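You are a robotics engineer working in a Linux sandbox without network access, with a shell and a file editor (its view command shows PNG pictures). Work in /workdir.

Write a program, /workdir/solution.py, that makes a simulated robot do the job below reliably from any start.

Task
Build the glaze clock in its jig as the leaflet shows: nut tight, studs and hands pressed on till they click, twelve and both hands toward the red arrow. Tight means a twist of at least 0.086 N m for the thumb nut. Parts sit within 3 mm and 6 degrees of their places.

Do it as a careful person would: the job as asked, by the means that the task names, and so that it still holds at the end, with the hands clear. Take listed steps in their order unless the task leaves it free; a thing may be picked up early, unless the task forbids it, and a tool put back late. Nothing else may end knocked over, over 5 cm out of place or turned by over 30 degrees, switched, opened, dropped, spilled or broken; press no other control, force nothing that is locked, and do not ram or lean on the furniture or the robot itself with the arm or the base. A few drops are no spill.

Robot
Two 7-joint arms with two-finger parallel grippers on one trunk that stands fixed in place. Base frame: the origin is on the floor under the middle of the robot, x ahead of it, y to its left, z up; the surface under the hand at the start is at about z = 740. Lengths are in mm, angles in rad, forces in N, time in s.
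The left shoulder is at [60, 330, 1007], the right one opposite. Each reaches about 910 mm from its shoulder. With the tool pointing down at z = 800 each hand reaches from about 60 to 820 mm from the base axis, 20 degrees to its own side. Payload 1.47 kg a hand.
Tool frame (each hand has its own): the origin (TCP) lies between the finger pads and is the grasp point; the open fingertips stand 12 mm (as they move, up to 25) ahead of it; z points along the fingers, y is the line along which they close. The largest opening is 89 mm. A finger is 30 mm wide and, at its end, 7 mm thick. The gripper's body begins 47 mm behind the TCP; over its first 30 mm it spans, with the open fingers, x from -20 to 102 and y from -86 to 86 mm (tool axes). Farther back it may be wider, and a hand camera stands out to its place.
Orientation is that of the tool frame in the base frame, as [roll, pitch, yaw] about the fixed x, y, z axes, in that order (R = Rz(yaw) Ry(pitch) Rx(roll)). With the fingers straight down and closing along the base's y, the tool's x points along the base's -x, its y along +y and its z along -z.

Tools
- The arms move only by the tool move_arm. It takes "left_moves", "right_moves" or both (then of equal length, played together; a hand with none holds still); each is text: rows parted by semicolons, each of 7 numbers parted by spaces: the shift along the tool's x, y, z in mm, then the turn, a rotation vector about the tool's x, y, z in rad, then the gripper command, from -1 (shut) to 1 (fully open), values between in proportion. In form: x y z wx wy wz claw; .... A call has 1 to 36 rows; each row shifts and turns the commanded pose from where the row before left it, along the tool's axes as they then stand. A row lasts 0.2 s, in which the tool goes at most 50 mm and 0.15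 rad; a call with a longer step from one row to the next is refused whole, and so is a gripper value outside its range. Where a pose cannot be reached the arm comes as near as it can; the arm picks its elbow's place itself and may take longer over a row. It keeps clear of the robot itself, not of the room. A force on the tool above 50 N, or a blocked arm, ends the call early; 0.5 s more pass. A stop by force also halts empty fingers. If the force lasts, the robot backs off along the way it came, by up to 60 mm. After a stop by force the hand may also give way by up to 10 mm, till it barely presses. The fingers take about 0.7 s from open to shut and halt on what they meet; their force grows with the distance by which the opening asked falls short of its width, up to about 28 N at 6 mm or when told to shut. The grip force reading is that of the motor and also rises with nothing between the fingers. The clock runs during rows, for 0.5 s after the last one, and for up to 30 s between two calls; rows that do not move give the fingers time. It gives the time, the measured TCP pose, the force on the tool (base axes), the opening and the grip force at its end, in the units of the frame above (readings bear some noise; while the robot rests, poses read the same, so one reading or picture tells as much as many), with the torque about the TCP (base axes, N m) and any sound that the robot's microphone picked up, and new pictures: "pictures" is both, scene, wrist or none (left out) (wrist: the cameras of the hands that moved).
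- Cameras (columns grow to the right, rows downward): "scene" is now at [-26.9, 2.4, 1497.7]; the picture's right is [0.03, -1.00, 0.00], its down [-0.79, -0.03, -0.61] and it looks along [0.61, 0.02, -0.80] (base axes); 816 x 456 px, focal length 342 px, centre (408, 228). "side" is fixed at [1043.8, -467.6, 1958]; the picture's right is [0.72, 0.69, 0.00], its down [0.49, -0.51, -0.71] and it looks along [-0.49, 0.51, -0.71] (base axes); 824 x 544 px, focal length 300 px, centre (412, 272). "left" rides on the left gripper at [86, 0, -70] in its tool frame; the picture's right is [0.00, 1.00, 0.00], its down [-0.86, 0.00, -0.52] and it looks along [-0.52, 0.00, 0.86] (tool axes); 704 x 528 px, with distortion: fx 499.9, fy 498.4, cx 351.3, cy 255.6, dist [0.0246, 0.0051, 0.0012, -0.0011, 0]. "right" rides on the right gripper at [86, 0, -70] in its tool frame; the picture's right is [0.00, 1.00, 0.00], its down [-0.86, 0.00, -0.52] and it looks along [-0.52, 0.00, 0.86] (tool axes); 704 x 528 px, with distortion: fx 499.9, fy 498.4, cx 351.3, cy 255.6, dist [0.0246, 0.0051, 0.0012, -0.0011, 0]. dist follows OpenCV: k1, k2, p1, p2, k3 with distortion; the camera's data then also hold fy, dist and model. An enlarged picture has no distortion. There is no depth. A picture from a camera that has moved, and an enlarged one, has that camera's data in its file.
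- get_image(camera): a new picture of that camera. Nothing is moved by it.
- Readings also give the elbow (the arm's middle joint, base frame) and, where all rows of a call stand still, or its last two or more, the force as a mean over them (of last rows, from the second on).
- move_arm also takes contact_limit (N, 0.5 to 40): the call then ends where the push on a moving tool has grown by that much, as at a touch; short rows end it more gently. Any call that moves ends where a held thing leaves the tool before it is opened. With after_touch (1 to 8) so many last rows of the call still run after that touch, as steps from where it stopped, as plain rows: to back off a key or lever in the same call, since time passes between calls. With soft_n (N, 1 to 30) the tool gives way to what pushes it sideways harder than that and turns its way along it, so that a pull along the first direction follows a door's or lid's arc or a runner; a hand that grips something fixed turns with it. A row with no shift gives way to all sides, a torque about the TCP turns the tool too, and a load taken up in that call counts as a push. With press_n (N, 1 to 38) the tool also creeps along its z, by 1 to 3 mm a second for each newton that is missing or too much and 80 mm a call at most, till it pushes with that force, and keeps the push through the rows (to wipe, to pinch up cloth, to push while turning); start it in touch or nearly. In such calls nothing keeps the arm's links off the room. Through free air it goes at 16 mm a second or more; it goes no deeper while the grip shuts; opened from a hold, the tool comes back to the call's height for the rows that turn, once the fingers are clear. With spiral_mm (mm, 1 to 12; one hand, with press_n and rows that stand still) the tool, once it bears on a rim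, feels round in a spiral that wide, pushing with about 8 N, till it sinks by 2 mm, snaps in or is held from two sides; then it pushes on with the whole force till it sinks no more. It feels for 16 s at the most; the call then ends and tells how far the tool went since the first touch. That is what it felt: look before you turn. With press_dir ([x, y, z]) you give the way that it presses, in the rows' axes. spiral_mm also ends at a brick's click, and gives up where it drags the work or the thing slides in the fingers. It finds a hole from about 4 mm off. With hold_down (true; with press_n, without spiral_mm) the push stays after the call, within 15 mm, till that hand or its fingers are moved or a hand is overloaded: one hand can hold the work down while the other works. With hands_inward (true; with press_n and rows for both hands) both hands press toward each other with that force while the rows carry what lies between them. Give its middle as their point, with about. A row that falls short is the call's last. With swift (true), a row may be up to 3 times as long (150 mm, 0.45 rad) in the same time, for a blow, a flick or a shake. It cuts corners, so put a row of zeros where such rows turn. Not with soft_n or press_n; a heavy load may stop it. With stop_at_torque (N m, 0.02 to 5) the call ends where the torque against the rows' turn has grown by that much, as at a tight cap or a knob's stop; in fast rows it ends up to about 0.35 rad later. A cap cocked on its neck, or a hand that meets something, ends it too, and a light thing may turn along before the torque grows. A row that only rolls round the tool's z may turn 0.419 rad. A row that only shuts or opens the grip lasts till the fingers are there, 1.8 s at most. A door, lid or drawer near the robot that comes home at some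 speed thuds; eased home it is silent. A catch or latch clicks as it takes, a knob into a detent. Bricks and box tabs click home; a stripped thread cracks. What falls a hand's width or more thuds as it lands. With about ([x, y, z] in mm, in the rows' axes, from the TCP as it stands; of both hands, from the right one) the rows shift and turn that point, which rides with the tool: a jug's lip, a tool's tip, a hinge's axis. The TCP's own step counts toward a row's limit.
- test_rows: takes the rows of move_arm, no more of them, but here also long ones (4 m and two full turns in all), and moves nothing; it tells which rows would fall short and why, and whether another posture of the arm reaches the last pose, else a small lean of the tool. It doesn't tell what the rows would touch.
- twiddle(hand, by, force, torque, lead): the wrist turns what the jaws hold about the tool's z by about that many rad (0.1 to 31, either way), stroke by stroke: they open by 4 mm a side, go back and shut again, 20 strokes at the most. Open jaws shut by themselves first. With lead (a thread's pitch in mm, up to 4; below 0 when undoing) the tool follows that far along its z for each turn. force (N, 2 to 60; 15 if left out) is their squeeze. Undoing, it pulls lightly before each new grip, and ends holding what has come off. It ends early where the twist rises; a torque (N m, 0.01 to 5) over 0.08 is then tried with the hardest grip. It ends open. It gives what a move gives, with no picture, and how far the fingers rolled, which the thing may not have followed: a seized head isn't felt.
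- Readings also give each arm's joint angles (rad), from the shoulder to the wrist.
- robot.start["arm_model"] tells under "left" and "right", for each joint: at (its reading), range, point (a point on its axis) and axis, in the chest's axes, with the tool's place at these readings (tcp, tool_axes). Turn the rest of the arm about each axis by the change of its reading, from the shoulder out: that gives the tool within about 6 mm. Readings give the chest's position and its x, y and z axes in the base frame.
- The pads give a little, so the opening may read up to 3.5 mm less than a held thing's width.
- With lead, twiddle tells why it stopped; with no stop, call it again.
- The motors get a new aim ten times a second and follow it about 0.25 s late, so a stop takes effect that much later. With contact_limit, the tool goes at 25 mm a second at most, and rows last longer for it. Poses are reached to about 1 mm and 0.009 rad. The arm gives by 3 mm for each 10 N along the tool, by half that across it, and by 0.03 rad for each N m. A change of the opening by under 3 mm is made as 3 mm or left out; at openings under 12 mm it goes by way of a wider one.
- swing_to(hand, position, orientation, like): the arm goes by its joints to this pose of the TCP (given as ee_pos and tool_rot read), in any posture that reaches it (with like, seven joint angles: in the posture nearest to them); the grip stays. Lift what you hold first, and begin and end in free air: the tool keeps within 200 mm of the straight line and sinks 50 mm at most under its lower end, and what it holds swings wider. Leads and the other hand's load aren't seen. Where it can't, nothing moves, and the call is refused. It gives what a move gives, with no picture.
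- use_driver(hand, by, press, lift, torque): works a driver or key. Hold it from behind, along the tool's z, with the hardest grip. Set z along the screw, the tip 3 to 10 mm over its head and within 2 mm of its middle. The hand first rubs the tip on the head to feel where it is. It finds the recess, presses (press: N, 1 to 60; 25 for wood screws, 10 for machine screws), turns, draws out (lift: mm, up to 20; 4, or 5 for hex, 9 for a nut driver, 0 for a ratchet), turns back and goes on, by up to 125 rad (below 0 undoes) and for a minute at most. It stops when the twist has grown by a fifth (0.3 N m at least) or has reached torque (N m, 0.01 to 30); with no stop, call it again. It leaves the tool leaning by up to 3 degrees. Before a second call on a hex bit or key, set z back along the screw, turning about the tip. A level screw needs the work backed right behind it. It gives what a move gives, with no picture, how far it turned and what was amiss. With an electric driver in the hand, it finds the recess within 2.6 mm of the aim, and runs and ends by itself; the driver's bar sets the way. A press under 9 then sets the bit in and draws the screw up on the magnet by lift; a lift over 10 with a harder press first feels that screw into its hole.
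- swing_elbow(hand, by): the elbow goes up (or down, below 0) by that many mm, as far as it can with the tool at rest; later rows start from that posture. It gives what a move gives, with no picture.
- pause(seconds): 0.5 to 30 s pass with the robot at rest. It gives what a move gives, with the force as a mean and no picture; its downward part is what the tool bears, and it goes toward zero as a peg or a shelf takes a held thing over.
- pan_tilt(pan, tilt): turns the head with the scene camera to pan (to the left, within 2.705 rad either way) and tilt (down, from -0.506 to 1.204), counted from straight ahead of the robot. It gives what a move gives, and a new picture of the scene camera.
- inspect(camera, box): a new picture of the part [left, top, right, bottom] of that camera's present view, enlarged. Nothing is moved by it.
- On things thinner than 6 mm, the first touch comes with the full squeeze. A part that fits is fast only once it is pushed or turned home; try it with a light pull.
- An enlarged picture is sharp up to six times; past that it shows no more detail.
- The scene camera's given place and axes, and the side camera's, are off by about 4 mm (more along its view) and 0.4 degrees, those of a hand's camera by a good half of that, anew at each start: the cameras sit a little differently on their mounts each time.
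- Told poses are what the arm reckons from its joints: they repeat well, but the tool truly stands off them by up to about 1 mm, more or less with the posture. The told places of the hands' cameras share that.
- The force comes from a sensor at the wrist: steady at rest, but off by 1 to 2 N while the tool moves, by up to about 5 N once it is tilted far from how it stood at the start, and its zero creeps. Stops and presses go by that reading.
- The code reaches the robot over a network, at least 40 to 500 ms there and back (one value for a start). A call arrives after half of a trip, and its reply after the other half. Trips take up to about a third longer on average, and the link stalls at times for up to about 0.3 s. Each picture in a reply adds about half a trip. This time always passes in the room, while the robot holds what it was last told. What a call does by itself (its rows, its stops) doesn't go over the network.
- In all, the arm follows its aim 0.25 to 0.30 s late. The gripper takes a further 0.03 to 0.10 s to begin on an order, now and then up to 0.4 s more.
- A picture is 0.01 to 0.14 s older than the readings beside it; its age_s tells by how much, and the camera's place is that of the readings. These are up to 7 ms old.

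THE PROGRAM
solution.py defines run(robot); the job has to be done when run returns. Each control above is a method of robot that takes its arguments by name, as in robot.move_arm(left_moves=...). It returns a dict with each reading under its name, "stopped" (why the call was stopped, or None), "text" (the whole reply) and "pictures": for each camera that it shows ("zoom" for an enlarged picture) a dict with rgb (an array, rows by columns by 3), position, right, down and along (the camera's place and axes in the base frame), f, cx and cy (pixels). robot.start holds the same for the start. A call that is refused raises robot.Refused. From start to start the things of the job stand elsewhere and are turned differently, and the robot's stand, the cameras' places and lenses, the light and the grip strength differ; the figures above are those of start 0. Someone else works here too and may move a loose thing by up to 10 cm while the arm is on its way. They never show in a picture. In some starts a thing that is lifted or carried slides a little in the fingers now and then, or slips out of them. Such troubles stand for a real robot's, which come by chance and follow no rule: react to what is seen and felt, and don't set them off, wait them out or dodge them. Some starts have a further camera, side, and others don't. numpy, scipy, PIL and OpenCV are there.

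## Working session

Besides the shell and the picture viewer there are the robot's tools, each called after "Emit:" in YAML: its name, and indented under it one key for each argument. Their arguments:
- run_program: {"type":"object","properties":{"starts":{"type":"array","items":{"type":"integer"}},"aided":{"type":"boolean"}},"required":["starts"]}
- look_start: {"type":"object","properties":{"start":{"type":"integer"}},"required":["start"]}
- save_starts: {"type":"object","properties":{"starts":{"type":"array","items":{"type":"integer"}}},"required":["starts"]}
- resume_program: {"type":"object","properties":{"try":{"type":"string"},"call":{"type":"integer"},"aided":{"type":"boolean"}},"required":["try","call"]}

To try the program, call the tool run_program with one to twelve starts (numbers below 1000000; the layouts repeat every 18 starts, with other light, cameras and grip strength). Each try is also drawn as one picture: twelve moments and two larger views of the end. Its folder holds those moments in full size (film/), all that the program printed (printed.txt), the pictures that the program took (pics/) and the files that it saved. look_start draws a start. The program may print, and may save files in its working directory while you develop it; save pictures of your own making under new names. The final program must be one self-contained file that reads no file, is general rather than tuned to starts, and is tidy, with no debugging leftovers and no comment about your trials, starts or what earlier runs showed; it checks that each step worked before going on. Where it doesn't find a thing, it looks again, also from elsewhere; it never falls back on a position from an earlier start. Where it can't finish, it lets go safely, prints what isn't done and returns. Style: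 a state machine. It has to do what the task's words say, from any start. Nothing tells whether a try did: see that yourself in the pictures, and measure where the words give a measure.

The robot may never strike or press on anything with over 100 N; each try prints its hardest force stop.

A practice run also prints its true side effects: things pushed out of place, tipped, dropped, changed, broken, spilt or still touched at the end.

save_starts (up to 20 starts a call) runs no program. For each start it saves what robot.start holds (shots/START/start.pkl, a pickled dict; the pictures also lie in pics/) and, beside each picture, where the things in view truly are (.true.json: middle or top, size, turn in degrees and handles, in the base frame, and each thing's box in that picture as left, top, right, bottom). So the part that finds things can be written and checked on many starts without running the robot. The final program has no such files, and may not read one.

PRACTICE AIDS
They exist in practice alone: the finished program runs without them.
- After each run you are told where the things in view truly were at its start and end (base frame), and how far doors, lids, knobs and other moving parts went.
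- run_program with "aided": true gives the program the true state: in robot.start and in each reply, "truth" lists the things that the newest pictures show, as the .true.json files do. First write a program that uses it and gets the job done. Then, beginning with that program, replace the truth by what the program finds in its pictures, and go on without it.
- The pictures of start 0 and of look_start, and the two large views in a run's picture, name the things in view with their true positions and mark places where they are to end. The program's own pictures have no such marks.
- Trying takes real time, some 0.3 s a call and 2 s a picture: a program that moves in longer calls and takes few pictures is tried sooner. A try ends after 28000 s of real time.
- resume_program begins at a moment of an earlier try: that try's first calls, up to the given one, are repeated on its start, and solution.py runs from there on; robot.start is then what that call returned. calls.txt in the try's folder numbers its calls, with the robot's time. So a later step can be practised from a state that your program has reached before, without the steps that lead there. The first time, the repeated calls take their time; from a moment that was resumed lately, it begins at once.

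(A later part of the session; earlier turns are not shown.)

```bash
cd /workdir && cat src/40_parts.py
```

```text
# --------------------------------------------------------------------------
# The things of the job: their shapes, and how to find them in pictures
# --------------------------------------------------------------------------

TABLE_Z = 740.0
HERE = np.eye(4)


@dataclass
class Sighting:
    """Where a picture shows a part, and how surely, from 0 to 1."""
    frame: np.ndarray = None
    merit: float = 0.0


def surest(sightings):
    return max(sightings, key=lambda sighting: sighting.merit)


@dataclass(eq=False)
class Board:
    """A wooden board on the table, with its frame in the middle of its top."""
    name: str
    half_x: float
    half_y: float
    thickness: float
    marks: tuple = ()         # more of its template
    standing: tuple = ()      # (x, y, half width, height) of what stands on it

    def template(self):
        return [("wood", grid(self.half_x - 5, self.half_y - 5, 36), 1.0),
                ("table", border(self.half_x + 13, self.half_y + 7, 25), 0.7), *self.marks]

    def outline(self, eye):
        top = Solid(HERE, self.half_x - 0.3, self.half_y - 0.3, 4, -1, -0.5)
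        return hull_outline(eye, top.hull(), 8)

    def solids(self, frame):
        return [Solid(frame, self.half_x, self.half_y, 4, -self.thickness, 0)] + [
            Solid(frame @ pose((x, y, 0)), half, half, 6, 0, height)
            for x, y, half, height in self.standing]

    def find(self, plan, yaws, allowed=True):
        frame, score = plan.match(self.template(), yaws, 4, allowed)
        frame = pose(plan.views[0].slide(place(frame), TABLE_Z + self.thickness), frame[:3, :3])
        fit = fit_outline(plan.views, frame, self.outline, [8, 8, 0, 0, 0, .12], [10, 6, 3, 2], 1.0)
        return fit.frame if score > 0.6 else None


POCKET_DEPTH = 15.0
POST_X, POST_YS, POST_HEIGHT = -20, (69, 23, -23, -69), 8.0
JIG = Board("jig", 110, 75, 12, (("red", [(93, -5), (93, 5), (97, 0)], 0.4),),
            ((0, 0, 38, POCKET_DEPTH), *[(x, y, 7, 16) for x in (-50, 50) for y in (-50, 50)]))
RACK = Board("rack", 41, 111, 12)
TRAY = Board("tray", 40, 94, 10, (("dark", [(-5, -23), (5, -23), (-5, -69), (10, -69)], 0.2),),
             tuple((POST_X, y, 6, POST_HEIGHT + 4) for y in POST_YS))
BOARDS = (JIG, RACK, TRAY)


CASE_HALF, CASE_HEIGHT = 28.0, 16.0
BUSH_RADIUS, BUSH_TOP = 4.0, 33.0
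PIPE_RADIUS, PIPE_TOP = 2.65, 42.0
PIN_RADIUS, PIN_TOP = 1.5, 50.0


class Movement:
    """Its frame lies under its shaft, with x toward the hanger."""
    name = "movement"
    caught = 4.0          # it stops lower than this over its seat once it has found its way in
    askew = 0.5           # how far it may tip in the fingers and still be set there
    play = (2, 2, 1.5, .03, .03, .08)         # how it may shift and turn in the fingers
    proof = (0.6, 0.04)   # the share and the gain in closeness with which a fit shows a slip
    template = [("case", grid(23, 23, 12), 1.0), ("case", border(36, 36, 12), -0.8)]
    case = Solid(HERE, CASE_HALF, CASE_HALF, 6, 0.5, CASE_HEIGHT - 0.5).hull()
    hanger = np.array(list(product((CASE_HALF, 45), (-10.2, 10.2), (3.6, 5.4))))
    stages = ((BUSH_RADIUS, CASE_HEIGHT, BUSH_TOP - 1), (PIPE_RADIUS, BUSH_TOP + 1, PIPE_TOP - 1),
              (PIN_RADIUS, PIPE_TOP + 1, PIN_TOP - 1))
    lettering = np.array([(x, y, CASE_HEIGHT) for x in (-19.5, -18, -16.5) for y in range(-18, 19)])

    def body(self, eye):
        """The case, and the straight sides of the bush, the pipe and the pin."""
        shaft = joined([hull_outline(eye, turned_points([(radius, low), (radius, high)]), 1.2)
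                        for radius, low, high in self.stages])
        return joined([hull_outline(eye, self.case, 3), chosen(shaft, np.abs(shaft[1][:, 2]) > 0.9)])

    def outline(self, eye):
        """The body, and as much of the hanger as the case does not hide."""
        hanger = joined([hull_outline(eye, self.hanger, 2), circle((38, 0, 4.5), 4, 10)])
        at_top = hanger[0] + (eye - hanger[0]) * (CASE_HEIGHT - 4.5) / max(eye[2] - 4.5, CASE_HEIGHT)
        return joined([self.body(eye),
                       chosen(hanger, np.minimum(hanger[0][:, 0], at_top[:, 0]) > CASE_HALF + 2)])

    def solids(self, frame):
        return [Solid(frame, CASE_HALF, CASE_HALF, 6, 0, CASE_HEIGHT),
                Solid(frame @ pose(37 * X), 9, 10, 0, 0, CASE_HEIGHT),
                cylinder(frame, BUSH_RADIUS, 0, PIN_TOP)]

    def spot(self, views, low, high, floor, allowed):
        plan = Plan(views, low, high, floor + CASE_HEIGHT - 3, 2.0)
        top, score = plan.match(self.template, all_yaws(6)[:15], 2.0, allowed(plan))
        return pose(at_height(place(top), floor), top[:3, :3]) if score > 0.5 else None

    def fit_resting(self, view, frame):
        """It lies level or, failing that, high up or askew on other things."""
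        level = fit_outline([view], frame, self.body, [4, 4, .5, 0, 0, .1], [5, 3, 2, 1, 0.5])
        if level.share > 0.65:
            return level
        spread, top = [4, 4, 8, .12, .12, .1], apply(frame, CASE_HEIGHT * Z)
        fits = []
        for up, lean in product((0, 13, 26, 39), (np.zeros(3), *ring(0.2, 6), *ring(0.42, 10))):
            rotation = turn(lean) @ frame[:3, :3]
            guess = pose(view.slide(top, top[2] + up) - CASE_HEIGHT * rotation[:, 2], rotation)
            fits.append(fit_outline([view], guess, self.body, spread, [6, 4, 2.5, 1.5], 0.8))
        askew = best_fit(fit_outline([view], fit.frame, self.body, spread, [2, 1, 0.5])
                         for fit in sorted(fits, key=lambda fit: -fit.share)[:5])
        return askew if askew.share > level.share + 0.12 else level

    def measure(self, view, frame):
        """The lettering on the case lies opposite the hanger."""
        def brightness(frame):
            shade = view.colours(apply(frame, self.lettering)).min(1).reshape(3, -1).max(0)
            return np.sort(shade)[:-10].mean()

        fit = self.fit_resting(view, frame)
        turns = [fit.frame @ flat_pose((0, 0, 0), yaw) for yaw in all_yaws(90)]
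        return Sighting(max(turns, key=brightness), fit.share)


DIAL_THICKNESS = 6.4
RIM_INSIDE, RIM_OUTSIDE, RIM_TOP = 78.0, 86.0, 13.6
HOLE_CIRCLE, RING_RADIUS = 61.0, 12.5
HOLES = np.array([HOLE_CIRCLE * toward(-hour * math.tau / 12) for hour in range(12)])


class Face:
    """Its frame lies in the middle of its dial, with x toward the twelve."""
    name = "face"
    caught, askew, proof = 5.0, 0.6, (0.6, 0.04)
    play = (2, 2, 6, .08, .08, .03)
    template = [(colour, ring(9, 4, hole), 1.0) for colour, hole in zip(HOURS, HOLES)]
    rings = joined([circle(hole, RING_RADIUS, 20) for hole in HOLES])

    def outline(self, eye):
        """The coloured rings, as far as the rim does not hide them."""
        at_rim = self.rings[0] + (eye - self.rings[0]) * RIM_TOP / max(eye[2], RIM_TOP + 1)
        return chosen(self.rings, np.hypot(at_rim[:, 0], at_rim[:, 1]) < RIM_INSIDE - 1.5)

    def solids(self, frame):
        return [cylinder(frame, RIM_OUTSIDE, -DIAL_THICKNESS, 0),
                cylinder(frame, RIM_OUTSIDE, 0, RIM_TOP, RIM_INSIDE)]

    def spot(self, views, low, high, floor, allowed):
        plan = Plan(views, low, high, floor + DIAL_THICKNESS, 2.5)
        frame, score = plan.match(self.template, all_yaws(5), 2.5, allowed(plan))
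        return frame if score > 0.35 else None

    @staticmethod
    def poses_from_blots(view, layers):
        """The poses over the table that any three blots of the rings' colours allow."""
        blots = []
        for hour, layer in enumerate(layers):
            _, _, stats, middles = cv2.connectedComponentsWithStats(np.uint8(layer > 0.5))
            areas = stats[1:, cv2.CC_STAT_AREA]
            blots += [(hour, 2 * middles[1 + blot] + 1) for blot in np.argsort(-areas)[:2]
                      if areas[blot] > 60 and HOURS[hour] != "white"]
        for three in combinations(blots, 3):
            hours, middles = map(list, zip(*three))
            if len(set(hours)) == 3:
                yield from (frame for frame in view.poses_from(HOLES[hours], middles)
                            if frame[2, 2] > 0.5 and -25 < frame[2, 3] - TABLE_Z < 130)

    def fit_anyhow(self, view, guesses=()):
        """Finds it in a near picture by its colours, wherever it is and however it is tilted."""
        pixels = np.stack(np.meshgrid(*[np.arange(1.0, size, 2) for size in view.size]), -1)
        tones, shown = Tones(view.balanced(pixels)), view.shows(pixels)
        layers = [np.float32(hour_layer(tones, colour) * shown) for colour in HOURS]
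        frames = [*guesses, *self.poses_from_blots(view, layers)]
        if not frames:
            return best_fit([])
        marks = view.project([apply(frame, HOLES[:, None] + ring(9, 6)) for frame in frames])
        merit = sum((view.sample(marks[:, hour] / 2, layer) * view.shows(marks[:, hour])).sum(1)
                    for hour, layer in enumerate(layers))
        fits = [fit_outline([view], frames[best], self.outline, [5, 5, 12, .1, .1, .1],
                            [5, 4, 3, 2, 1, 0.5]) for best in np.argsort(-merit)[:6]]
        return best_fit(fit for fit in fits if fit.seen > 55)

    def see(self, view):
        """If it lies nearly flat on the table, it is taken to lie quite so."""
        fit = self.fit_anyhow(view)
        if fit.share and abs(fit.frame[2, 3] - TABLE_Z - DIAL_THICKNESS) < 3 and fit.frame[2, 2] > 0.9995:
            flat = flat_pose(view.slide(place(fit.frame), TABLE_Z + DIAL_THICKNESS), yaw_of(fit.frame))
            fit = fit_outline([view], flat, self.outline, [4, 4, .5, 0, 0, .1], [2, 1, 0.5])
        return Sighting(fit.frame, fit.share)


MOVEMENT, FACE = Movement(), Face()
SHAFT_STAGES = ((BUSH_RADIUS, 0, 10.0), (PIPE_RADIUS, 11, 19.3), (PIN_RADIUS, 20, 27.3))


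def shaft_outline(eye, lowest):
    """The shaft, from that height over the dial on."""
    parts = []
    for stage, (radius, low, high) in enumerate(SHAFT_STAGES):
        low = max(low, lowest)
        if high > low + 3:
            outline = hull_outline(eye, turned_points([(radius, low), (radius, high)]), 0.6)
            keep = outline[0][:, 2] > low + 0.5
            for radius, low, high in SHAFT_STAGES[stage + 1:]:
                keep &= ~behind(outline[0], eye, radius + 0.6, low - 1, high)
            parts.append(chosen(outline, keep))
    return joined(parts)


def fit_shaft(view, frame, lowest):
    return fit_outline([view], frame, lambda eye: shaft_outline(eye, lowest), [1, 1, 0, 0, 0, 0],
                       [2, 1, 0.5, 0.3])


STUD_RADIUS, STUD_TOP = 8.0, 15.0
PEG_RADIUS, PEG_LENGTH = 3.4, 5.6
HEAD_POINTS = turned_points([(8, 0), (7.8, 10.5), (7.4, 12), (6.2, 13.6), (4.4, 14.5), (2, 15)])
PEG_POINTS = turned_points([(2.3, -PEG_LENGTH), (PEG_RADIUS, -3.8), (PEG_RADIUS, 0)], 16)
STUD_POINTS = np.concatenate([HEAD_POINTS, PEG_POINTS])
STUD_MIDDLE = 6.8 * Z
LYING = math.radians(91.5)
PEG_DOWN = np.diag([1.0, -1.0, -1.0])         # a stud's axes in a tool that points to its peg


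def head_outline(eye):
    return hull_outline(eye, HEAD_POINTS, 1.0)


def resting_stud(view, middle, yaw, tilt, floor):
    """A stud that touches the floor, with the middle of its head in line of sight with a point."""
    rotation = turn(yaw * Z) @ turn(tilt * Y)
    lowest = ((STUD_POINTS - STUD_MIDDLE) @ rotation[2]).min()
    return pose(view.slide(middle, floor - lowest) - rotation @ STUD_MIDDLE, rotation)


class StudPatch:
    """The pixels round a stud, to judge how well a pose of it explains them."""

    def __init__(self, view, middle, colour):
        self.view = view
        self.step = view.scale(middle) / 2
        self.first = view.project(middle) - 36 * self.step
        span = np.arange(73) * self.step
        pixels = self.first + np.stack(np.meshgrid(span, span), -1)
        tones, shown = Tones(view.balanced(pixels)), view.shows(pixels)
        head, table = hour_layer(tones, colour), tones.bare_table()
        self.head = (head - 0.25 - 0.5 * table) * shown
        grey = tones.chance("grey", BACKGROUND + tuple(c for c in HOURS if c != "white"))
        self.peg = self.head if colour == "white" else 2 * (grey - 0.35) * shown

    def region(self, frame, points):
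        cells = (self.view.project(apply(frame, points)) - self.first) / self.step
        hull = cv2.convexHull(np.rint(16 * cells).astype(np.int32))
        return cv2.fillConvexPoly(np.zeros(self.head.shape, np.uint8), hull, 1, shift=4) > 0

    def score(self, frame):
        head, peg = self.region(frame, HEAD_POINTS), self.region(frame, PEG_POINTS)
        if apply(inverse(frame), place(self.view.camera))[2] < 0:
            head &= ~peg
        else:
            peg &= ~head
        return (self.head[head].sum() + self.peg[peg].sum()) / 700


class Stud:
    """Its frame lies in its shoulder, with z from the peg to the dome."""
    caught, askew, proof = 4.0, 0.13, (0.85, 0.19)
    play = (2, .3, 1, 0, .04, 0)
    bulk = STUD_POINTS

    def __init__(self, hour):
        self.colour, self.hole = HOURS[hour], HOLES[hour]
        self.name = self.colour + " stud"

    def outline(self, eye):
        head, peg = head_outline(eye), hull_outline(eye, PEG_POINTS, 0.7)
        peg = chosen(peg, (peg[0][:, 2] < -0.4) & ~behind(peg[0], eye, STUD_RADIUS + 0.4, 0, 12))
        hidden = behind(head[0], eye, PEG_RADIUS + 0.7, -PEG_LENGTH, 0.4)
        return joined([chosen(head, ~hidden), peg])

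    def solids(self, frame):
        return [cylinder(frame, STUD_RADIUS, 0, STUD_TOP - 1),
                cylinder(frame, PEG_RADIUS, -PEG_LENGTH, 0)]

    def fit_seated(self, view, seat):
        return fit_outline([view], seat, head_outline, [.3, .3, 3, 0, 0, 0], [3, 2, 1, 0.5])

    def fit(self, view, middle, floor):
        """Its pose where it rests about there, and a score for that; lying is the likeliest."""
        patch = StudPatch(view, middle, self.colour)
        results = []
        for tilt, step, tries in ((LYING, 15, 4), (0.8, 30, 1), (2.0, 20, 2), (2.6, 30, 2),
                                  (3.1, 360, 1)):
            lying = tilt == LYING
            spread = [0, 2, 2, .3, 0, 0] if lying else [2, 2, 2, .3, .2, 0]
            guesses = [resting_stud(view, middle, yaw, tilt, floor) for yaw in all_yaws(step)]
            for frame in sorted(guesses, key=patch.score, reverse=True)[:tries]:
                for reaches in ([2.5, 2, 1.5], [1.2, 0.8, 0.5]):
                    fit = fit_outline([view], frame, self.outline, spread, reaches)
                    axis = fit.frame[:3, 2]
                    frame = resting_stud(view, apply(fit.frame, STUD_MIDDLE), heading(axis),
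                                         LYING if lying else angle_between(axis, Z), floor)
                results.append((frame, patch.score(frame) + 0.6 * fit.share + 0.07 * lying))
        return max(results, key=lambda result: result[1])


STUDS = tuple(Stud(hour) for hour in range(12))


def spot_studs(plan, studs, allowed, possible):
    """Gives each of these studs the spot that suits its colour best, and no spot to two.

    allowed marks the cells that may show a stud, possible those where its middle may lie.
    """
    scores = [plan.spots(hour_layer(plan.tones, stud.colour) * plan.seen * allowed, 7, 11, 15)
              * possible for stud in studs]
    peaks = [peak for score in scores for peak in plan.peaks(score, 4, 14)]
    spots = []
    for point, _ in sorted(peaks, key=lambda peak: -peak[1]):
        if all(flat_distance(point, spot) > 11 for spot in spots):
            spots.append(point)
    near = np.ones((5, 5), np.uint8)
    merit = np.array([cv2.dilate(score, near)[plan.index(spots)] for score in scores])
    rows, columns = linear_sum_assignment(-np.log(np.maximum(merit, 0.25)))
    return [(studs[row], spots[column], merit[row, column]) for row, column in zip(rows, columns)]


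BLADE_HEIGHT = 2.5


@dataclass(eq=False)
class Fitting:
    """A part that goes onto the shaft; its frame lies under its hub, with x along a blade."""
    name: str
    radius: float
    height: float
    hole: float           # radius of the hole in its top
    tips: float           # height of the fingertips over its underside when it is held
    seat: float           # height of its place over the dial
    caught: float         # it stops lower than this over its place once the shaft is in its hole
    mouth: float = 0.0    # radius of the hole in its underside, if that is wider
    blade: tuple = ()     # (distance from the hub's middle, half width)
    askew, proof = 0.3, (0.75, 0.13)

    @property
    def bulk(self):
        return turned_points([(self.radius, 0), (self.radius, self.height)])

    def outline(self, eye):
        hub = hull_outline(eye, self.bulk, 1.2)
        if self.hole and unit(eye)[2] > 0.3:
            return joined([hub, circle(self.height * Z, self.hole, 14)])
        if not self.blade:
            return hub
        blade = hull_outline(eye, np.array([(x, side * half, BLADE_HEIGHT) for x, half in self.blade
                                            for side in (-1, 1)]), 1.5)
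        return joined([chosen(hub, (hub[0][:, 0] < 0) | (np.abs(hub[0][:, 1]) > 3)),
                       chosen(blade, (blade[0][:, 0] > self.radius + 2)
                              & ~behind(blade[0], eye, self.radius + 1, 0, self.height))])

    def solids(self, frame):
        solids = [cylinder(frame, self.radius, 0, self.height)]
        if self.blade:
            half = self.blade[-1][0] / 2
            solids.append(Solid(frame @ pose(half * X), half, 4, 4, 1, BLADE_HEIGHT + 0.5))
        return solids

    @property
    def play(self):
        return 1.5, .3, .7, 0, .03, .05 if self.blade else 0

    @property
    def template(self):
        """It suits the part whichever way up that lies."""
        paint = "hand" if self.blade else "brass"
        hub = ring(0.72 * self.radius, 8)
        if not self.blade:
            hub = list(product(np.array((-0.72, 0.72)) * self.radius,
                               np.array((-0.31, 0, 0.31)) * self.height))
        parts = [(paint, hub, 1.0), (paint, ring(self.radius + 4, 12), -0.8)]
        if self.blade:
            along = np.linspace(14, self.blade[-1][0] - 8, 5)
            parts += [(paint, [(x, 0) for x in along], 0.6),
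                      (paint, [(x, y) for x in along for y in (-9, 9)], -0.5)]
        return parts

    def turned_over(self, frame):
        return frame @ pose(self.height * Z, turn(math.pi * X))

    def spot(self, views, low, high, floor, allowed):
        """Of the few spots that suit its colour, the best by colour and outline together."""
        plan = Plan(views, low, high, floor + max(self.height, self.radius) / 2, 1.5)
        untried, best = allowed(plan), Sighting()
        for _ in range(5):
            found, score = plan.match(self.template, all_yaws(6), 1.2, untried)
            if score < 0.45 or best.merit > 0.8:
                break
            seen = self.fit_resting(views[0], found, floor)
            best = surest([best, Sighting(seen.frame, (score + seen.merit) / 2)])
            untried = untried & ~plan.near(place(found), 8)
        return best.frame

    def fit_resting(self, view, found, floor):
        """It is likeliest to stand upright, but may have fallen on its side or its back."""
        def resting(roll):
            lean = 0.09 * abs(math.sin(roll)) if self.blade else 0.0
            rotation = found[:3, :3] @ turn(lean * Y) @ turn(roll * X)
            half = self.height / 2 * rotation[:, 2]
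            middle = view.slide(place(found), floor + half[2] - (self.bulk @ rotation[2]).min())
            return self.measure(view, pose(middle - half, rotation))

        on_foot, on_back = resting(0), resting(math.pi)
        on_side = surest([resting(math.pi / 2), resting(-math.pi / 2)])
        if on_side.merit > max(on_foot.merit + 0.08, on_back.merit):
            return on_side
        return on_back if self.mouth and self.shows_mouth(view, on_back.frame) else on_foot

    def shows_mouth(self, view, frame):
        hub = fit_outline([view], frame, lambda eye: hull_outline(eye, self.bulk, 1.2),
                          [2, 2, 0, 0, 0, 0], [2, 1, 0.5])
        mouth = fit_outline([view], hub.frame, lambda eye: circle(0 * Z, self.mouth, 16),
                            [.2, .2, 0, 0, 0, 0], [0.4])
        return mouth.share > 0.45

    def measure(self, view, frame):
        turning = 0.1 if self.blade else 0.3 if abs(frame[2, 2]) < 0.7 else 0
        fit = fit_outline([view], frame, self.outline, [3, 3, 0, 0, 0, turning], [4, 2, 1, 0.5],
                          axes=np.eye(3))
        return Sighting(fit.frame, fit.share)

    def fit_seated(self, view, seat):
        """It may sit on its seat, or be caught higher up the shaft."""
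        fits = [fit_outline([view], lifted(seat, up), self.outline,
                            [.3, .3, 3, 0, 0, .1 if self.blade else 0], [3, 2, 1, 0.5])
                for up in (0, 5, 10)]
        return fits[0] if fits[0].share > 0.55 else best_fit(fits)


WASHER = Fitting("washer", 12, 2, 0, -2.2, 0, 5.5)
NUT = Fitting("nut", 9.75, 8, 4.2, 1.5, 2, 7.3, 5.15)
HOUR_HAND = Fitting("hour hand", 6.65, 8, 0, 1.5, 11, 4.5, 4.1, ((4, 2), (23, 4.5), (34, 0)))
MINUTE_HAND = Fitting("minute hand", 6.6, 10, 0, 1.5, 20, 4, 3.15, ((4, 1.7), (35, 3), (50, 0)))
HANDS = (HOUR_HAND, MINUTE_HAND)
FITTINGS = (WASHER, NUT, *HANDS)

LEAFLET_ORDER = (MOVEMENT, FACE, WASHER, NUT, *STUDS, *HANDS)
```

```bash
cd /workdir && cat src/60_arm.py src/70_crew.py
```

```text
# --------------------------------------------------------------------------
# One arm
# --------------------------------------------------------------------------

ROWS_IN_A_CALL = 36
FAST, CAREFUL, FEELING = 46.0, 20.0, 3.0          # mm in a row
SHUT = 0.0
WRIST_LENGTH = 200.0
LEFT_PARKING = np.array([300.0, 530.0, 960.0])    # the right hand's place lies opposite


class Setback(Exception):
    """A step did not work out; it may work when it is tried again."""


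class OutOfReach(Setback):
    """No arm can take up a pose."""


@dataclass
class Load:
    """What a hand holds."""
    part: object
    held: np.ndarray      # its frame in the tool frame
    source: np.ndarray    # its frame where it was taken
    width: float

    def __post_init__(self):
        self.first_axis = self.held[:3, 2]

    @property
    def askew(self):
        return angle_between(self.held[:3, 2], self.first_axis) > self.part.askew

    @property
    def step(self):
        """The face hangs to one side of the fingers, and every jolt tips it further."""
        return CAREFUL / 2 if self.part is FACE else CAREFUL

    @property
    def margin(self):
        """The room that it needs on its way, as it may sag or slide."""
        return {MOVEMENT: 30, FACE: 45, HOUR_HAND: 30, MINUTE_HAND: 45}.get(self.part, 0)

    def points(self):
        points = [solid.hull()[::2] for solid in self.part.solids(self.held)]
        if self.part is FACE:
            points.append(apply(self.held, at_height(grid(56, 56, 8), -DIAL_THICKNESS)))
        return np.concatenate(points)

    def fit(self, view, tool):
        """Finds it in the fingers, where it may have slid or swung, and a hand have spun, too."""
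        def guess(slid, swung=0.0, along=0.0):
            pads = pose((tip_ahead(self.width) - 6) * Z)
            return tool @ pads @ pose((along, 0, slid), turn(swung * Y)) @ inverse(pads) @ self.held

        def fit_from(frame, play):
            return fit_outline([view], frame, self.part.outline, play, [4, 2, 1, 0.5, 0.5],
                               axes=tool[:3, :3])

        steady = fit_from(guess(0), self.part.play)
        if self.part is FACE:
            slips = product(range(0, 17, 4), np.linspace(-0.6, 0.6, 19), range(-12, 13, 4))
            fits = [FACE.fit_anyhow(view, [guess(*slip) for slip in slips])]
        else:
            slips = product(range(0, 29 if self.part is MOVEMENT else 9, 4),
                            np.linspace(-0.4, 0.4, 9), (-4, 0, 4))
            play = np.maximum(self.part.play, (5, 0, 5, 0, .2, 0))
            fits = [fit_from(guess(*slip), play) for slip in slips]
        if self.part in HANDS and max(fit.share for fit in fits) < 0.8:
            hub = pose(self.part.height / 2 * Z)
            turns = [pose((0, 0, up), turn(droop * Y) @ turn(spin * Z)) for up, droop, spin in
                     product((-4, 0, 4), np.arange(0.3, 1.8, 0.2), np.linspace(-1.5, 1.5, 21))]
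            fits += [fit_from(tool @ self.held @ hub @ turned @ inverse(hub), (3, .3, 3, .1, .1, .1))
                     for turned in turns]
        share, gain = self.part.proof
        better = [fit for fit in fits if fit.share > share and fit.seen > 0.6 * steady.seen
                  and fit.closeness > steady.closeness + gain]
        return max(better, key=lambda fit: fit.closeness, default=steady)


class Chain:
    """The arm's joints, to know what it reaches with its elbow up."""

    def __init__(self, start, side):
        model, chest = start["arm_model"][side], np.array(start["chest axes"]).T
        self.angles, self.limits = np.array(model["at"]), np.array(model["range"])
        self.points = np.array(model["point"]) @ chest.T + start["chest position"]
        self.axes = unit(np.array(model["axis"]) @ chest.T)
        self.tool = pose(chest @ model["tcp"] + start["chest position"],
                         Rotation.from_matrix(chest @ np.array(model["tool_axes"]).T).as_matrix())
        self.shoulder = self.points[0]

    def forward(self, angles):
        frame, points, axes = np.eye(4), [], []
        for point, axis, change in zip(self.points, self.axes, angles - self.angles):
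            points.append(apply(frame, point))
            axes.append(frame[:3, :3] @ axis)
            rotation = turn(axis * change)
            frame = frame @ pose(point - rotation @ point, rotation)
        return frame @ self.tool, np.array(points), np.array(axes)

    def solve(self, target):
        """The joint angles for a pose of the tool, or None."""
        wrist = apply(target, -WRIST_LENGTH * Z) - self.shoulder
        angles = np.array([np.sign(self.axes[0, 2]) * heading(wrist), 0.4, 0, 1.7, 0, 1.3, 0])
        tool, _, axes = self.forward(angles)
        left = tool[:3, :3].T @ target[:3, :3]
        angles[6] = (math.atan2(left[1, 0] - left[0, 1], left[0, 0] + left[1, 1])
                     * np.sign(axes[6] @ tool[:3, 2]))
        free = [0, 1, 3, 4, 5, 6]
        for _ in range(40):
            tool, points, axes = self.forward(angles)
            error = np.r_[(place(target) - place(tool)) / 300,
                          turn_vector(target[:3, :3] @ tool[:3, :3].T)]
            if np.abs(error).max() < 3e-4:
                angles[6] = wrap(angles[6])
                within = (angles > self.limits[:, 0] + 0.12) & (angles < self.limits[:, 1] - 0.12)
                return angles if within.all() else None
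            rates = np.r_[np.cross(axes, place(tool) - points).T / 300, axes.T][:, free]
            step = rates.T @ np.linalg.solve(rates @ rates.T + 3e-4 * np.eye(6), error)
            angles[free] += step * min(1, 0.5 / np.abs(step).max())
        return None


class Arm:
    """Moves one hand, and keeps track of the pose and the opening last asked of it."""

    def __init__(self, robot, readings, side):
        self.robot, self.readings, self.side = robot, readings, side
        self.sign = 1 if side == "left" else -1
        self.chain = Chain(robot.start, side)
        self.parking, self.other_parking = (LEFT_PARKING * (1, sign, 1)
                                            for sign in (self.sign, -self.sign))
        self.aim, self.opening = self.tool, self.width
        self.told_mount = inverse(self.tool) @ told_camera(robot.start["pictures"][side])
        self.mount, self.mount_share, self.gain = self.told_mount, 0.0, None
        self.load = None
        self.clicked = False          # whether a part has been heard to go home
        self.pops = []                # where the hand was when one was heard to come loose
        self.bumps = []               # the tool's poses when the arm met something

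    @property
    def tool(self):
        return pose(self.readings[self.side + "_ee_pos"],
                    Rotation.from_euler("xyz", self.readings[self.side + "_tool_rot"]).as_matrix())

    @property
    def width(self):
        return float(self.readings[self.side + "_width"])

    @property
    def grip_force(self):
        return float(self.readings[self.side + "_grip_force"])

    @property
    def empty(self):
        """Whether the fingers have shut on nothing, or are pinching nothing."""
        return self.width < 1.5 or self.opening != SHUT and self.grip_force < 1.5

    @property
    def wound(self):
        """How far the last joint has rolled the hand, counted like a yaw."""
        sense = -np.sign(self.chain.axes[6] @ self.chain.tool[:3, 2])
        return sense * self.readings[self.side + "_joint angles"][6]

    @property
    def flipped(self):
        """Whether the wrist has gone over to its other side, where it reaches less far."""
        return abs(self.readings[self.side + "_joint angles"][4]) > 1.9

    @property
    def twisted(self):
        """Whether the upper arm or the forearm has wound far round itself."""
        return abs(self.readings[self.side + "_joint angles"][2]) > 0.6 or self.flipped

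    @property
    def elbow_aside(self):
        """How far the elbow has wandered from straight over the line to the wrist."""
        wrist = apply(self.tool, -WRIST_LENGTH * Z)
        elbow = self.readings[self.side + "_elbow"] - self.chain.shoulder
        return abs(elbow @ toward(self.facing(wrist) + math.pi / 2))

    def call(self, control, **arguments):
        try:
            reply = getattr(self.robot, control)(**arguments)
        except self.robot.Refused as refusal:
            raise Setback(f"{control} was refused: {refusal}") from refusal
        heard = " ".join(line for line in reply["text"].splitlines() if line.startswith("heard"))
        self.clicked |= "snap" in heard or "click" in heard
        if "pop" in heard:
            self.pops.append(place(self.tool))
        self.readings.update(reply)
        if "leant on" in reply["text"]:
            reply["stopped"] = "stopped, as it leant on something"
            self.bumps.append(self.tool)
        return reply

    def nears(self, target):
        """A quick first test of reach, away from the other hand and from what the arm has met."""
        wrist = apply(target, -WRIST_LENGTH * Z)
        return (np.linalg.norm(wrist - self.chain.shoulder) < 800
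                and all(flat_distance(apply(target, -back * Z), self.other_parking) > 240
                        for back in (0, 1.5 * WRIST_LENGTH))
                and all(flat_distance(wrist, apply(bump, -WRIST_LENGTH * Z)) > 80
                        for bump in self.bumps))

    def reaches(self, target, spare=8.0):
        outward = toward(heading(place(target) - self.chain.shoulder))
        return self.nears(target) and self.chain.solve(shifted(target, spare * outward)) is not None

    def facing(self, point):
        """The yaw of the tool there that leaves the wrist in the middle of its range."""
        return heading(point - self.chain.shoulder)

    def posture(self, frame):
        """A tool's lean from straight down, and its roll away from the middle of the range."""
        lean = turn_onto(-Z, frame[:3, 2])
        return turn_vector(lean), wrap(heading(lean.T @ frame[:3, 0]) - self.facing(place(frame)))

    def between(self, first, last, step):
        """Poses on the straight way from first to last, one a row; the wrist never winds over."""
        (lean, roll), (end_lean, end_roll) = self.posture(first), self.posture(last)
        if not self.flipped:
            roll = self.wound + wrap(roll - self.wound)
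        if np.linalg.norm(turn_vector(first[:3, :3].T @ last[:3, :3])) < 0.5:
            end_roll = roll + wrap(end_roll - roll)
        swing = wrap(self.facing(place(last)) - self.facing(place(first)))
        turning = np.linalg.norm(end_lean - lean) + abs(end_roll - roll + swing)
        count = math.ceil(max(np.linalg.norm(place(last) - place(first)) / step,
                              turning / (0.14 * min(1.0, step / CAREFUL)), 1e-3))
        yaw = self.facing(place(first)) + roll
        return [pose(place(first) + part * (place(last) - place(first)),
                     turn(lean + part * (end_lean - lean))
                     @ pointing_down(yaw + part * (end_roll - roll + swing)))
                for part in np.arange(1, count + 1) / count]

    def play(self, poses, **options):
        """Runs one row for each pose; gives the reply."""
        for first in range(0, len(poses), ROWS_IN_A_CALL):
            rows = []
            for target in poses[first:first + ROWS_IN_A_CALL]:
                step, self.aim = inverse(self.aim) @ target, target
                numbers = (*place(step), *turn_vector(step[:3, :3]), self.opening / 44.5 - 1)
                rows.append(" ".join(f"{number:.5f}" for number in numbers))
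            reply = self.call("move_arm", **{self.side + "_moves": "; ".join(rows)}, **options)
            if reply["stopped"] or "press_n" in options:
                self.aim = self.tool
                break
        return reply

    def move(self, *targets, step=FAST, opening=None):
        """Goes through free air by these poses."""
        if opening is not None:
            self.opening = opening
        poses = [self.aim]
        for target in targets:
            poses += self.between(poses[-1], target, step)
        reply = self.play(poses[1:])
        for _ in range(3):
            if reply["stopped"]:
                raise Setback(f"the {self.side} arm was {reply['stopped']}")
            miss = inverse(self.aim) @ self.tool
            turned = turn_vector(miss[:3, :3])
            if np.linalg.norm(place(miss)) < 1.6 and np.linalg.norm(turned) < 0.015:
                self.aim = self.aim @ pose(0.4 * place(miss), turn(0.4 * turned))
                return
            reply = self.play([self.aim])
            self.aim = self.tool
            if not reply["stopped"]:
                reply = self.play(self.between(self.aim, targets[-1], min(step, CAREFUL)))
        self.aim = self.tool
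        raise Setback(f"the {self.side} arm fell short of its goal")

    def swing(self, target):
        """Goes by the joints, into the posture with the elbow up."""
        angles = self.chain.solve(target)
        orientation = Rotation.from_matrix(target[:3, :3]).as_euler("xyz")
        self.call("swing_to", hand=self.side, position=place(target).tolist(),
                  orientation=orientation.tolist(), like=angles.tolist())
        self.aim = target

    def raise_elbow(self):
        self.call("swing_elbow", hand=self.side, by=400)

    def feel_to(self, target, force=5.0):
        """Goes slowly to a pose, or till it touches; tells how far from the pose it ended."""
        self.play(self.between(self.aim, target, FEELING), contact_limit=force)
        return float(np.linalg.norm(place(self.tool) - place(target)))

    def grip(self, opening):
        self.opening = opening
        self.play([self.aim])
        return self.width

    def pinch(self, width):
        """Shuts lightly on a thin part on a flat top, where a squeeze would ride up over it."""
        self.grip(width + 4.3)
        for _ in range(8):
            self.press(3)
            self.grip(width - 0.2)
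            if abs(self.width - width) < 0.8 and self.grip_force > 2.5:
                return
            self.grip(width + 4.3)

    def holds(self, width):
        return not self.empty and width - 4.5 < self.width < width + 3

    def back_off(self, way):
        """Leaves the work, and finds out where a press has left its aim."""
        self.play(self.between(self.aim, shifted(self.aim, way), self.load.step if self.load else FAST))
        if np.linalg.norm(place(self.aim) - place(self.tool)) > 1.2:
            self.aim = self.tool

    def press(self, force):
        """Pushes straight down; the aim leans inward, as the arm gives way outward."""
        way = unit(-Z - 0.2 * toward(self.facing(place(self.aim))))
        self.play([self.aim] * 3, press_n=force, press_dir=(self.aim[:3, :3].T @ way).tolist())

    def press_till_click(self, forces):
        """Presses harder and harder till it clicks, and then eases off."""
        for force in forces:
            if not self.clicked:
                self.press(force)
        self.press(3)

    def rub(self, point):
        """Slides the tool over that point while it bears down lightly."""
        way = at_height(point - place(self.aim), 0)
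        self.play([shifted(self.aim, way * (row + 1) / 3) for row in range(3)], press_n=5,
                  press_dir=(self.aim[:3, :3].T @ -Z).tolist())

    def calibrate(self, picture):
        """Learns the camera's true place and its white balance, if the picture shows them."""
        mount, share = find_mount(picture)
        if share > max(self.mount_share, 0.4):
            self.mount, self.mount_share = mount, share
        gain = table_gain(picture)
        if gain is not None:
            self.gain = gain

    def view(self, calibrating=False):
        """A new picture of the hand's camera."""
        picture = self.call("get_image", camera=self.side)["pictures"][self.side]
        if calibrating:
            self.calibrate(picture)
        tool = told_camera(picture) @ inverse(self.told_mount)
        view = View(picture, tool @ self.mount, 1 / 255 if self.gain is None else self.gain)
        for side in (-1, 1):
            view.hide(apply(tool, finger_corners(self.width, side)))
        return view

# --------------------------------------------------------------------------
# Both arms at the bench: getting about, and looking
# --------------------------------------------------------------------------

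TRAVEL_HEIGHT = TABLE_Z + 82


def scene_tiles(view, low, high, columns, rows):
    """Boxes of the scene picture that together show this part of the table."""
    boxes = []
    for x0, x1 in zip(*[np.linspace(low[0], high[0], rows + 1)[i:] for i in (0, 1)]):
        corners = view.project([(x, y, TABLE_Z + up) for x in (x0, x1) for y in (low[1], high[1])
                                for up in (0, 20)])
        (left, top), (right, bottom) = np.clip([corners.min(0), corners.max(0)], 0, view.size)
        edges = np.linspace(left, right, columns + 1)
        for first, last in zip(edges, edges[1:]):
            width = max(last - first + 6, (bottom - top + 4) * view.size[0] / view.size[1])
            half = np.minimum(width * view.size / view.size[0], view.size) / 2
            middle = np.clip([(first + last) / 2, (top + bottom) / 2], half, view.size - half)
            boxes.append([int(value) for value in (*(middle - half), *(middle + half))])
    return boxes


class Crew:
    """The two arms and the head, with what they know of the bench."""

    def __init__(self, robot):
        readings = dict(robot.start)
        self.arms = [Arm(robot, readings, side) for side in ("left", "right")]
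        self.bench = Bench()
        self.failed_grips = []
        self.barred_spots = []        # where a part could not be laid down

    def other(self, arm):
        return self.arms[1 - self.arms.index(arm)]

    def nearest_first(self, point):
        return sorted(self.arms, key=lambda arm: flat_distance(point, arm.chain.shoulder))

    @staticmethod
    def parked(arm, roll=0.0):
        return pose(arm.parking, pointing_down(arm.facing(arm.parking) + roll))

    def route(self, arm, target, opening):
        """A low way to a pose on which the hand and its load keep clear of things."""
        points = hand_points(max(arm.width, opening), fine=False)
        if arm.load:
            load = arm.load.points()
            points = np.concatenate([points, load, load - arm.load.margin * arm.aim[2, :3]])
        best = None
        for back, height in product((0, 50, 110), TRAVEL_HEIGHT + np.arange(0, 132, 16)):
            ends = [pose((end[0, 3] - back, end[1, 3], max(end[2, 3], height)), end[:3, :3])
                    for end in (arm.aim, target)]
            swept = np.array([apply(step, points)
                              for step in [ends[0]] + arm.between(*ends, CAREFUL)])
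            room = min(self.bench.clearance(swept).min(), swept[..., 2].min() - TABLE_Z)
            if best is None or room > best[0] + 1:
                best = room, [shifted(ends[0], back * X), *ends, shifted(ends[1], back * X)]
            if room > 10:
                break
        stops = [arm.aim]
        for stop in best[1] + [target]:
            if not np.allclose(stop, stops[-1], atol=1e-3):
                stops.append(stop)
        return stops[1:] or [target]

    def go(self, arm, target, opening=None):
        """Near the leaflets the elbow is raised first, which keeps the wrist away from them."""
        opening = arm.opening if opening is None else opening
        stops, step = self.route(arm, target, opening), arm.load.step if arm.load else FAST
        leaflets = self.bench.leaflets
        if leaflets and leaflets.distance(at_height(place(target), TABLE_Z)) < 150:
            high = stops[:-1] if len(stops) > 1 and target[2, 3] < TRAVEL_HEIGHT else stops
            arm.move(*high, step=step, opening=opening)
            stops = stops[len(high):]
            if arm.elbow_aside > 70:
                arm.raise_elbow()
        if stops:
            arm.move(*stops, step=step, opening=opening)

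    def park(self, arm):
        if flat_distance(place(arm.aim), arm.parking) > 20:
            self.go(arm, self.parked(arm, arm.posture(arm.aim)[1] * arm.flipped))
        if arm.twisted and not arm.load:
            arm.swing(self.parked(arm))

    def travel(self, arm, target, opening=None):
        """Goes to a pose, once the other arm is out of the way."""
        self.park(self.other(arm))
        if arm.flipped and not arm.load and angle_between(arm.aim[:3, 2], -Z) < 0.4:
            self.park(arm)
        self.go(arm, target, opening)

    def lookouts(self, arm, point, distance, margin, side):
        """Tool poses from which the camera looks down on a point, the best first."""
        points = hand_points(FULL_OPENING, fine=False)
        ways = product((0.33, 0.15, 0.55, 0.0), (0, 0.6, -0.6, 1.3, -1.3, 2.4, -2.4))
        best_pitch = 0.0 if side else 0.33
        for pitch, roll in sorted(ways, key=lambda way: 3 * abs(way[0] - best_pitch) + abs(way[1] - side)):
            rotation = pointing_down(arm.facing(point) + roll, pitch)
            sight = rotation @ NOMINAL_MOUNT[:3, :3] @ unit([0, -0.1, 1])
            target = pose(point - distance * sight - rotation @ place(NOMINAL_MOUNT), rotation)
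            line_of_sight = point - np.arange(30.0, 70.0, 10.0)[:, None] * sight
            if (self.bench.clearance(apply(target, points)).min() > 10
                    and self.bench.side_room(target) > 0 and arm.reaches(target)
                    and self.bench.clearance(line_of_sight, (MOVEMENT,)).min() > margin):
                yield target

    def look(self, point, distance, arms=None, side=0.0, calibrating=False):
        """A picture of that point from the first of these hands that can take one.

        With side, the camera goes that far round the point and looks aslant.
        """
        for margin, further, arm in product((7, -99), (1.0, 1.4), arms or self.nearest_first(point)):
            for target in self.lookouts(arm, point, further * distance, margin, side):
                self.travel(arm, target, FULL_OPENING)
                return arm.view(calibrating)
        raise OutOfReach(f"no camera can be brought over {np.round(point)}")

    def look_aslant(self, arm, point, roll):
        """A picture from an upright hand over that point, which shows the shaft from the side."""
        self.travel(arm, pose(point + 125 * Z, pointing_down(arm.facing(point) + arm.sign * roll)),
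                    FULL_OPENING)
        return arm.view()

    def scene_view(self, box=None):
        if box is None:
            picture = self.arms[0].call("get_image", camera="scene")["pictures"]["scene"]
        else:
            picture = self.arms[0].call("inspect", camera="scene", box=box)["pictures"]["zoom"]
        view = View(picture, gain=table_gain(picture))
        for arm in self.arms:
            view.hide(apply(arm.tool, hand_points(arm.width, fine=False)))
        return view

    def scene_close_ups(self):
        """Finds the jig, and takes enlarged pictures of the table round it."""
        overview = self.scene_view()
        if overview.gain is None:
            raise Setback("the table is not in view")
        jig = JIG.find(Plan([overview], (200, -700), (1000, 700), TABLE_Z + 12, 5), all_yaws(15))
        if jig is None:
            raise Setback("the jig is not in view")
        self.bench[JIG] = jig
        views = [self.scene_view(box) for box in scene_tiles(overview, *self.bench.area(), 3, 2)]
        gain = np.median([view.gain for view in [overview, *views] if view.gain is not None], 0)
        for view in views:
            view.gain = gain
        return views

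    def measure_board(self, board):
        known = self.bench[board]
        view = self.look(place(known), 130 + 1.4 * max(board.half_x, board.half_y), calibrating=True)
        frame, _ = Plan.around([view], place(known), 160, 2).match(board.template(),
                                                                   [yaw_of(known)], 3)
        fit = fit_outline([view], frame, board.outline, [6, 6, 0, 0, 0, .03], [6, 3, 1.5, 0.8], 0.5)
        note("board", view, fit, board.outline)
        if fit.share < 0.4:
            raise Setback(f"the {board.name} could not be measured")
        self.bench[board] = fit.frame
        return view

    def correct(self, views, told_jig):
        """Moves the scene camera's pictures so that they agree with the measured boards."""
        def outline(eye):
            parts = []
            for board in BOARDS:
                frame = inverse(self.bench[JIG]) @ self.bench[board]
                points, directions = board.outline(apply(inverse(frame), eye))
                parts.append((apply(frame, points), directions @ frame[:3, :3].T))
            return joined(parts)

        fit = fit_outline(views, told_jig, outline, [6, 6, 6, .007, .007, .007], [6, 4, 2, 1], 0.6)
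        for view in views:
            view.camera = self.bench[JIG] @ inverse(fit.frame) @ view.camera

    def measure_jig(self, view):
        fit = fit_outline([view], self.bench[JIG], JIG.outline, [2, 2, 0, 0, 0, 0], [4, 2, 1, 0.5], 0.5)
        note(f"      jig change {np.round(place(fit.frame) - place(self.bench[JIG]), 2)} share {fit.share:.2f}/{fit.seen}")
        if fit.share > 0.6:
            self.bench[JIG] = fit.frame

    def measure_face(self, view, mounted):
        """Notes where the face with these parts on it and the shaft are, as this camera has them."""
        bench = self.bench
        on_shaft = [part for part in mounted if part in FITTINGS]
        view = view.less(bench.solids_of(part for part in mounted if part in STUDS))
        dial = view.less(bench.solids_of(on_shaft))
        for turned in (0, 0.08, -0.08, 0.16, -0.16, 0.24, -0.24):
            fit = fit_outline([dial], bench[FACE] @ flat_pose((0, 0, 0), turned), FACE.outline,
                              [2, 2, 1, 0, 0, .04], [4, 2, 1, 0.5])
            if fit.share > 0.45:
                break
        else:
            raise Setback("the face does not show where it should")
        note(f"      face shift {np.round(place(fit.frame) - place(bench[FACE]), 2)} share {fit.share:.2f}/{fit.seen} yaw {wrap(yaw_of(fit.frame) - yaw_of(bench[JIG])):.3f}")
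        bench[FACE] = fit.frame
        if HOUR_HAND not in mounted:
            shaft = fit_shaft(view, fit.frame @ pose(bench.shaft),
                              max((part.seat + part.height for part in on_shaft), default=0))
            note(f"      shaft {np.round(place(inverse(fit.frame) @ shaft.frame), 2)} share {shaft.share:.2f}/{shaft.seen}")
            if shaft.share > 0.7 and shaft.seen > 30:
                bench.shaft = place(inverse(fit.frame) @ shaft.frame)
```

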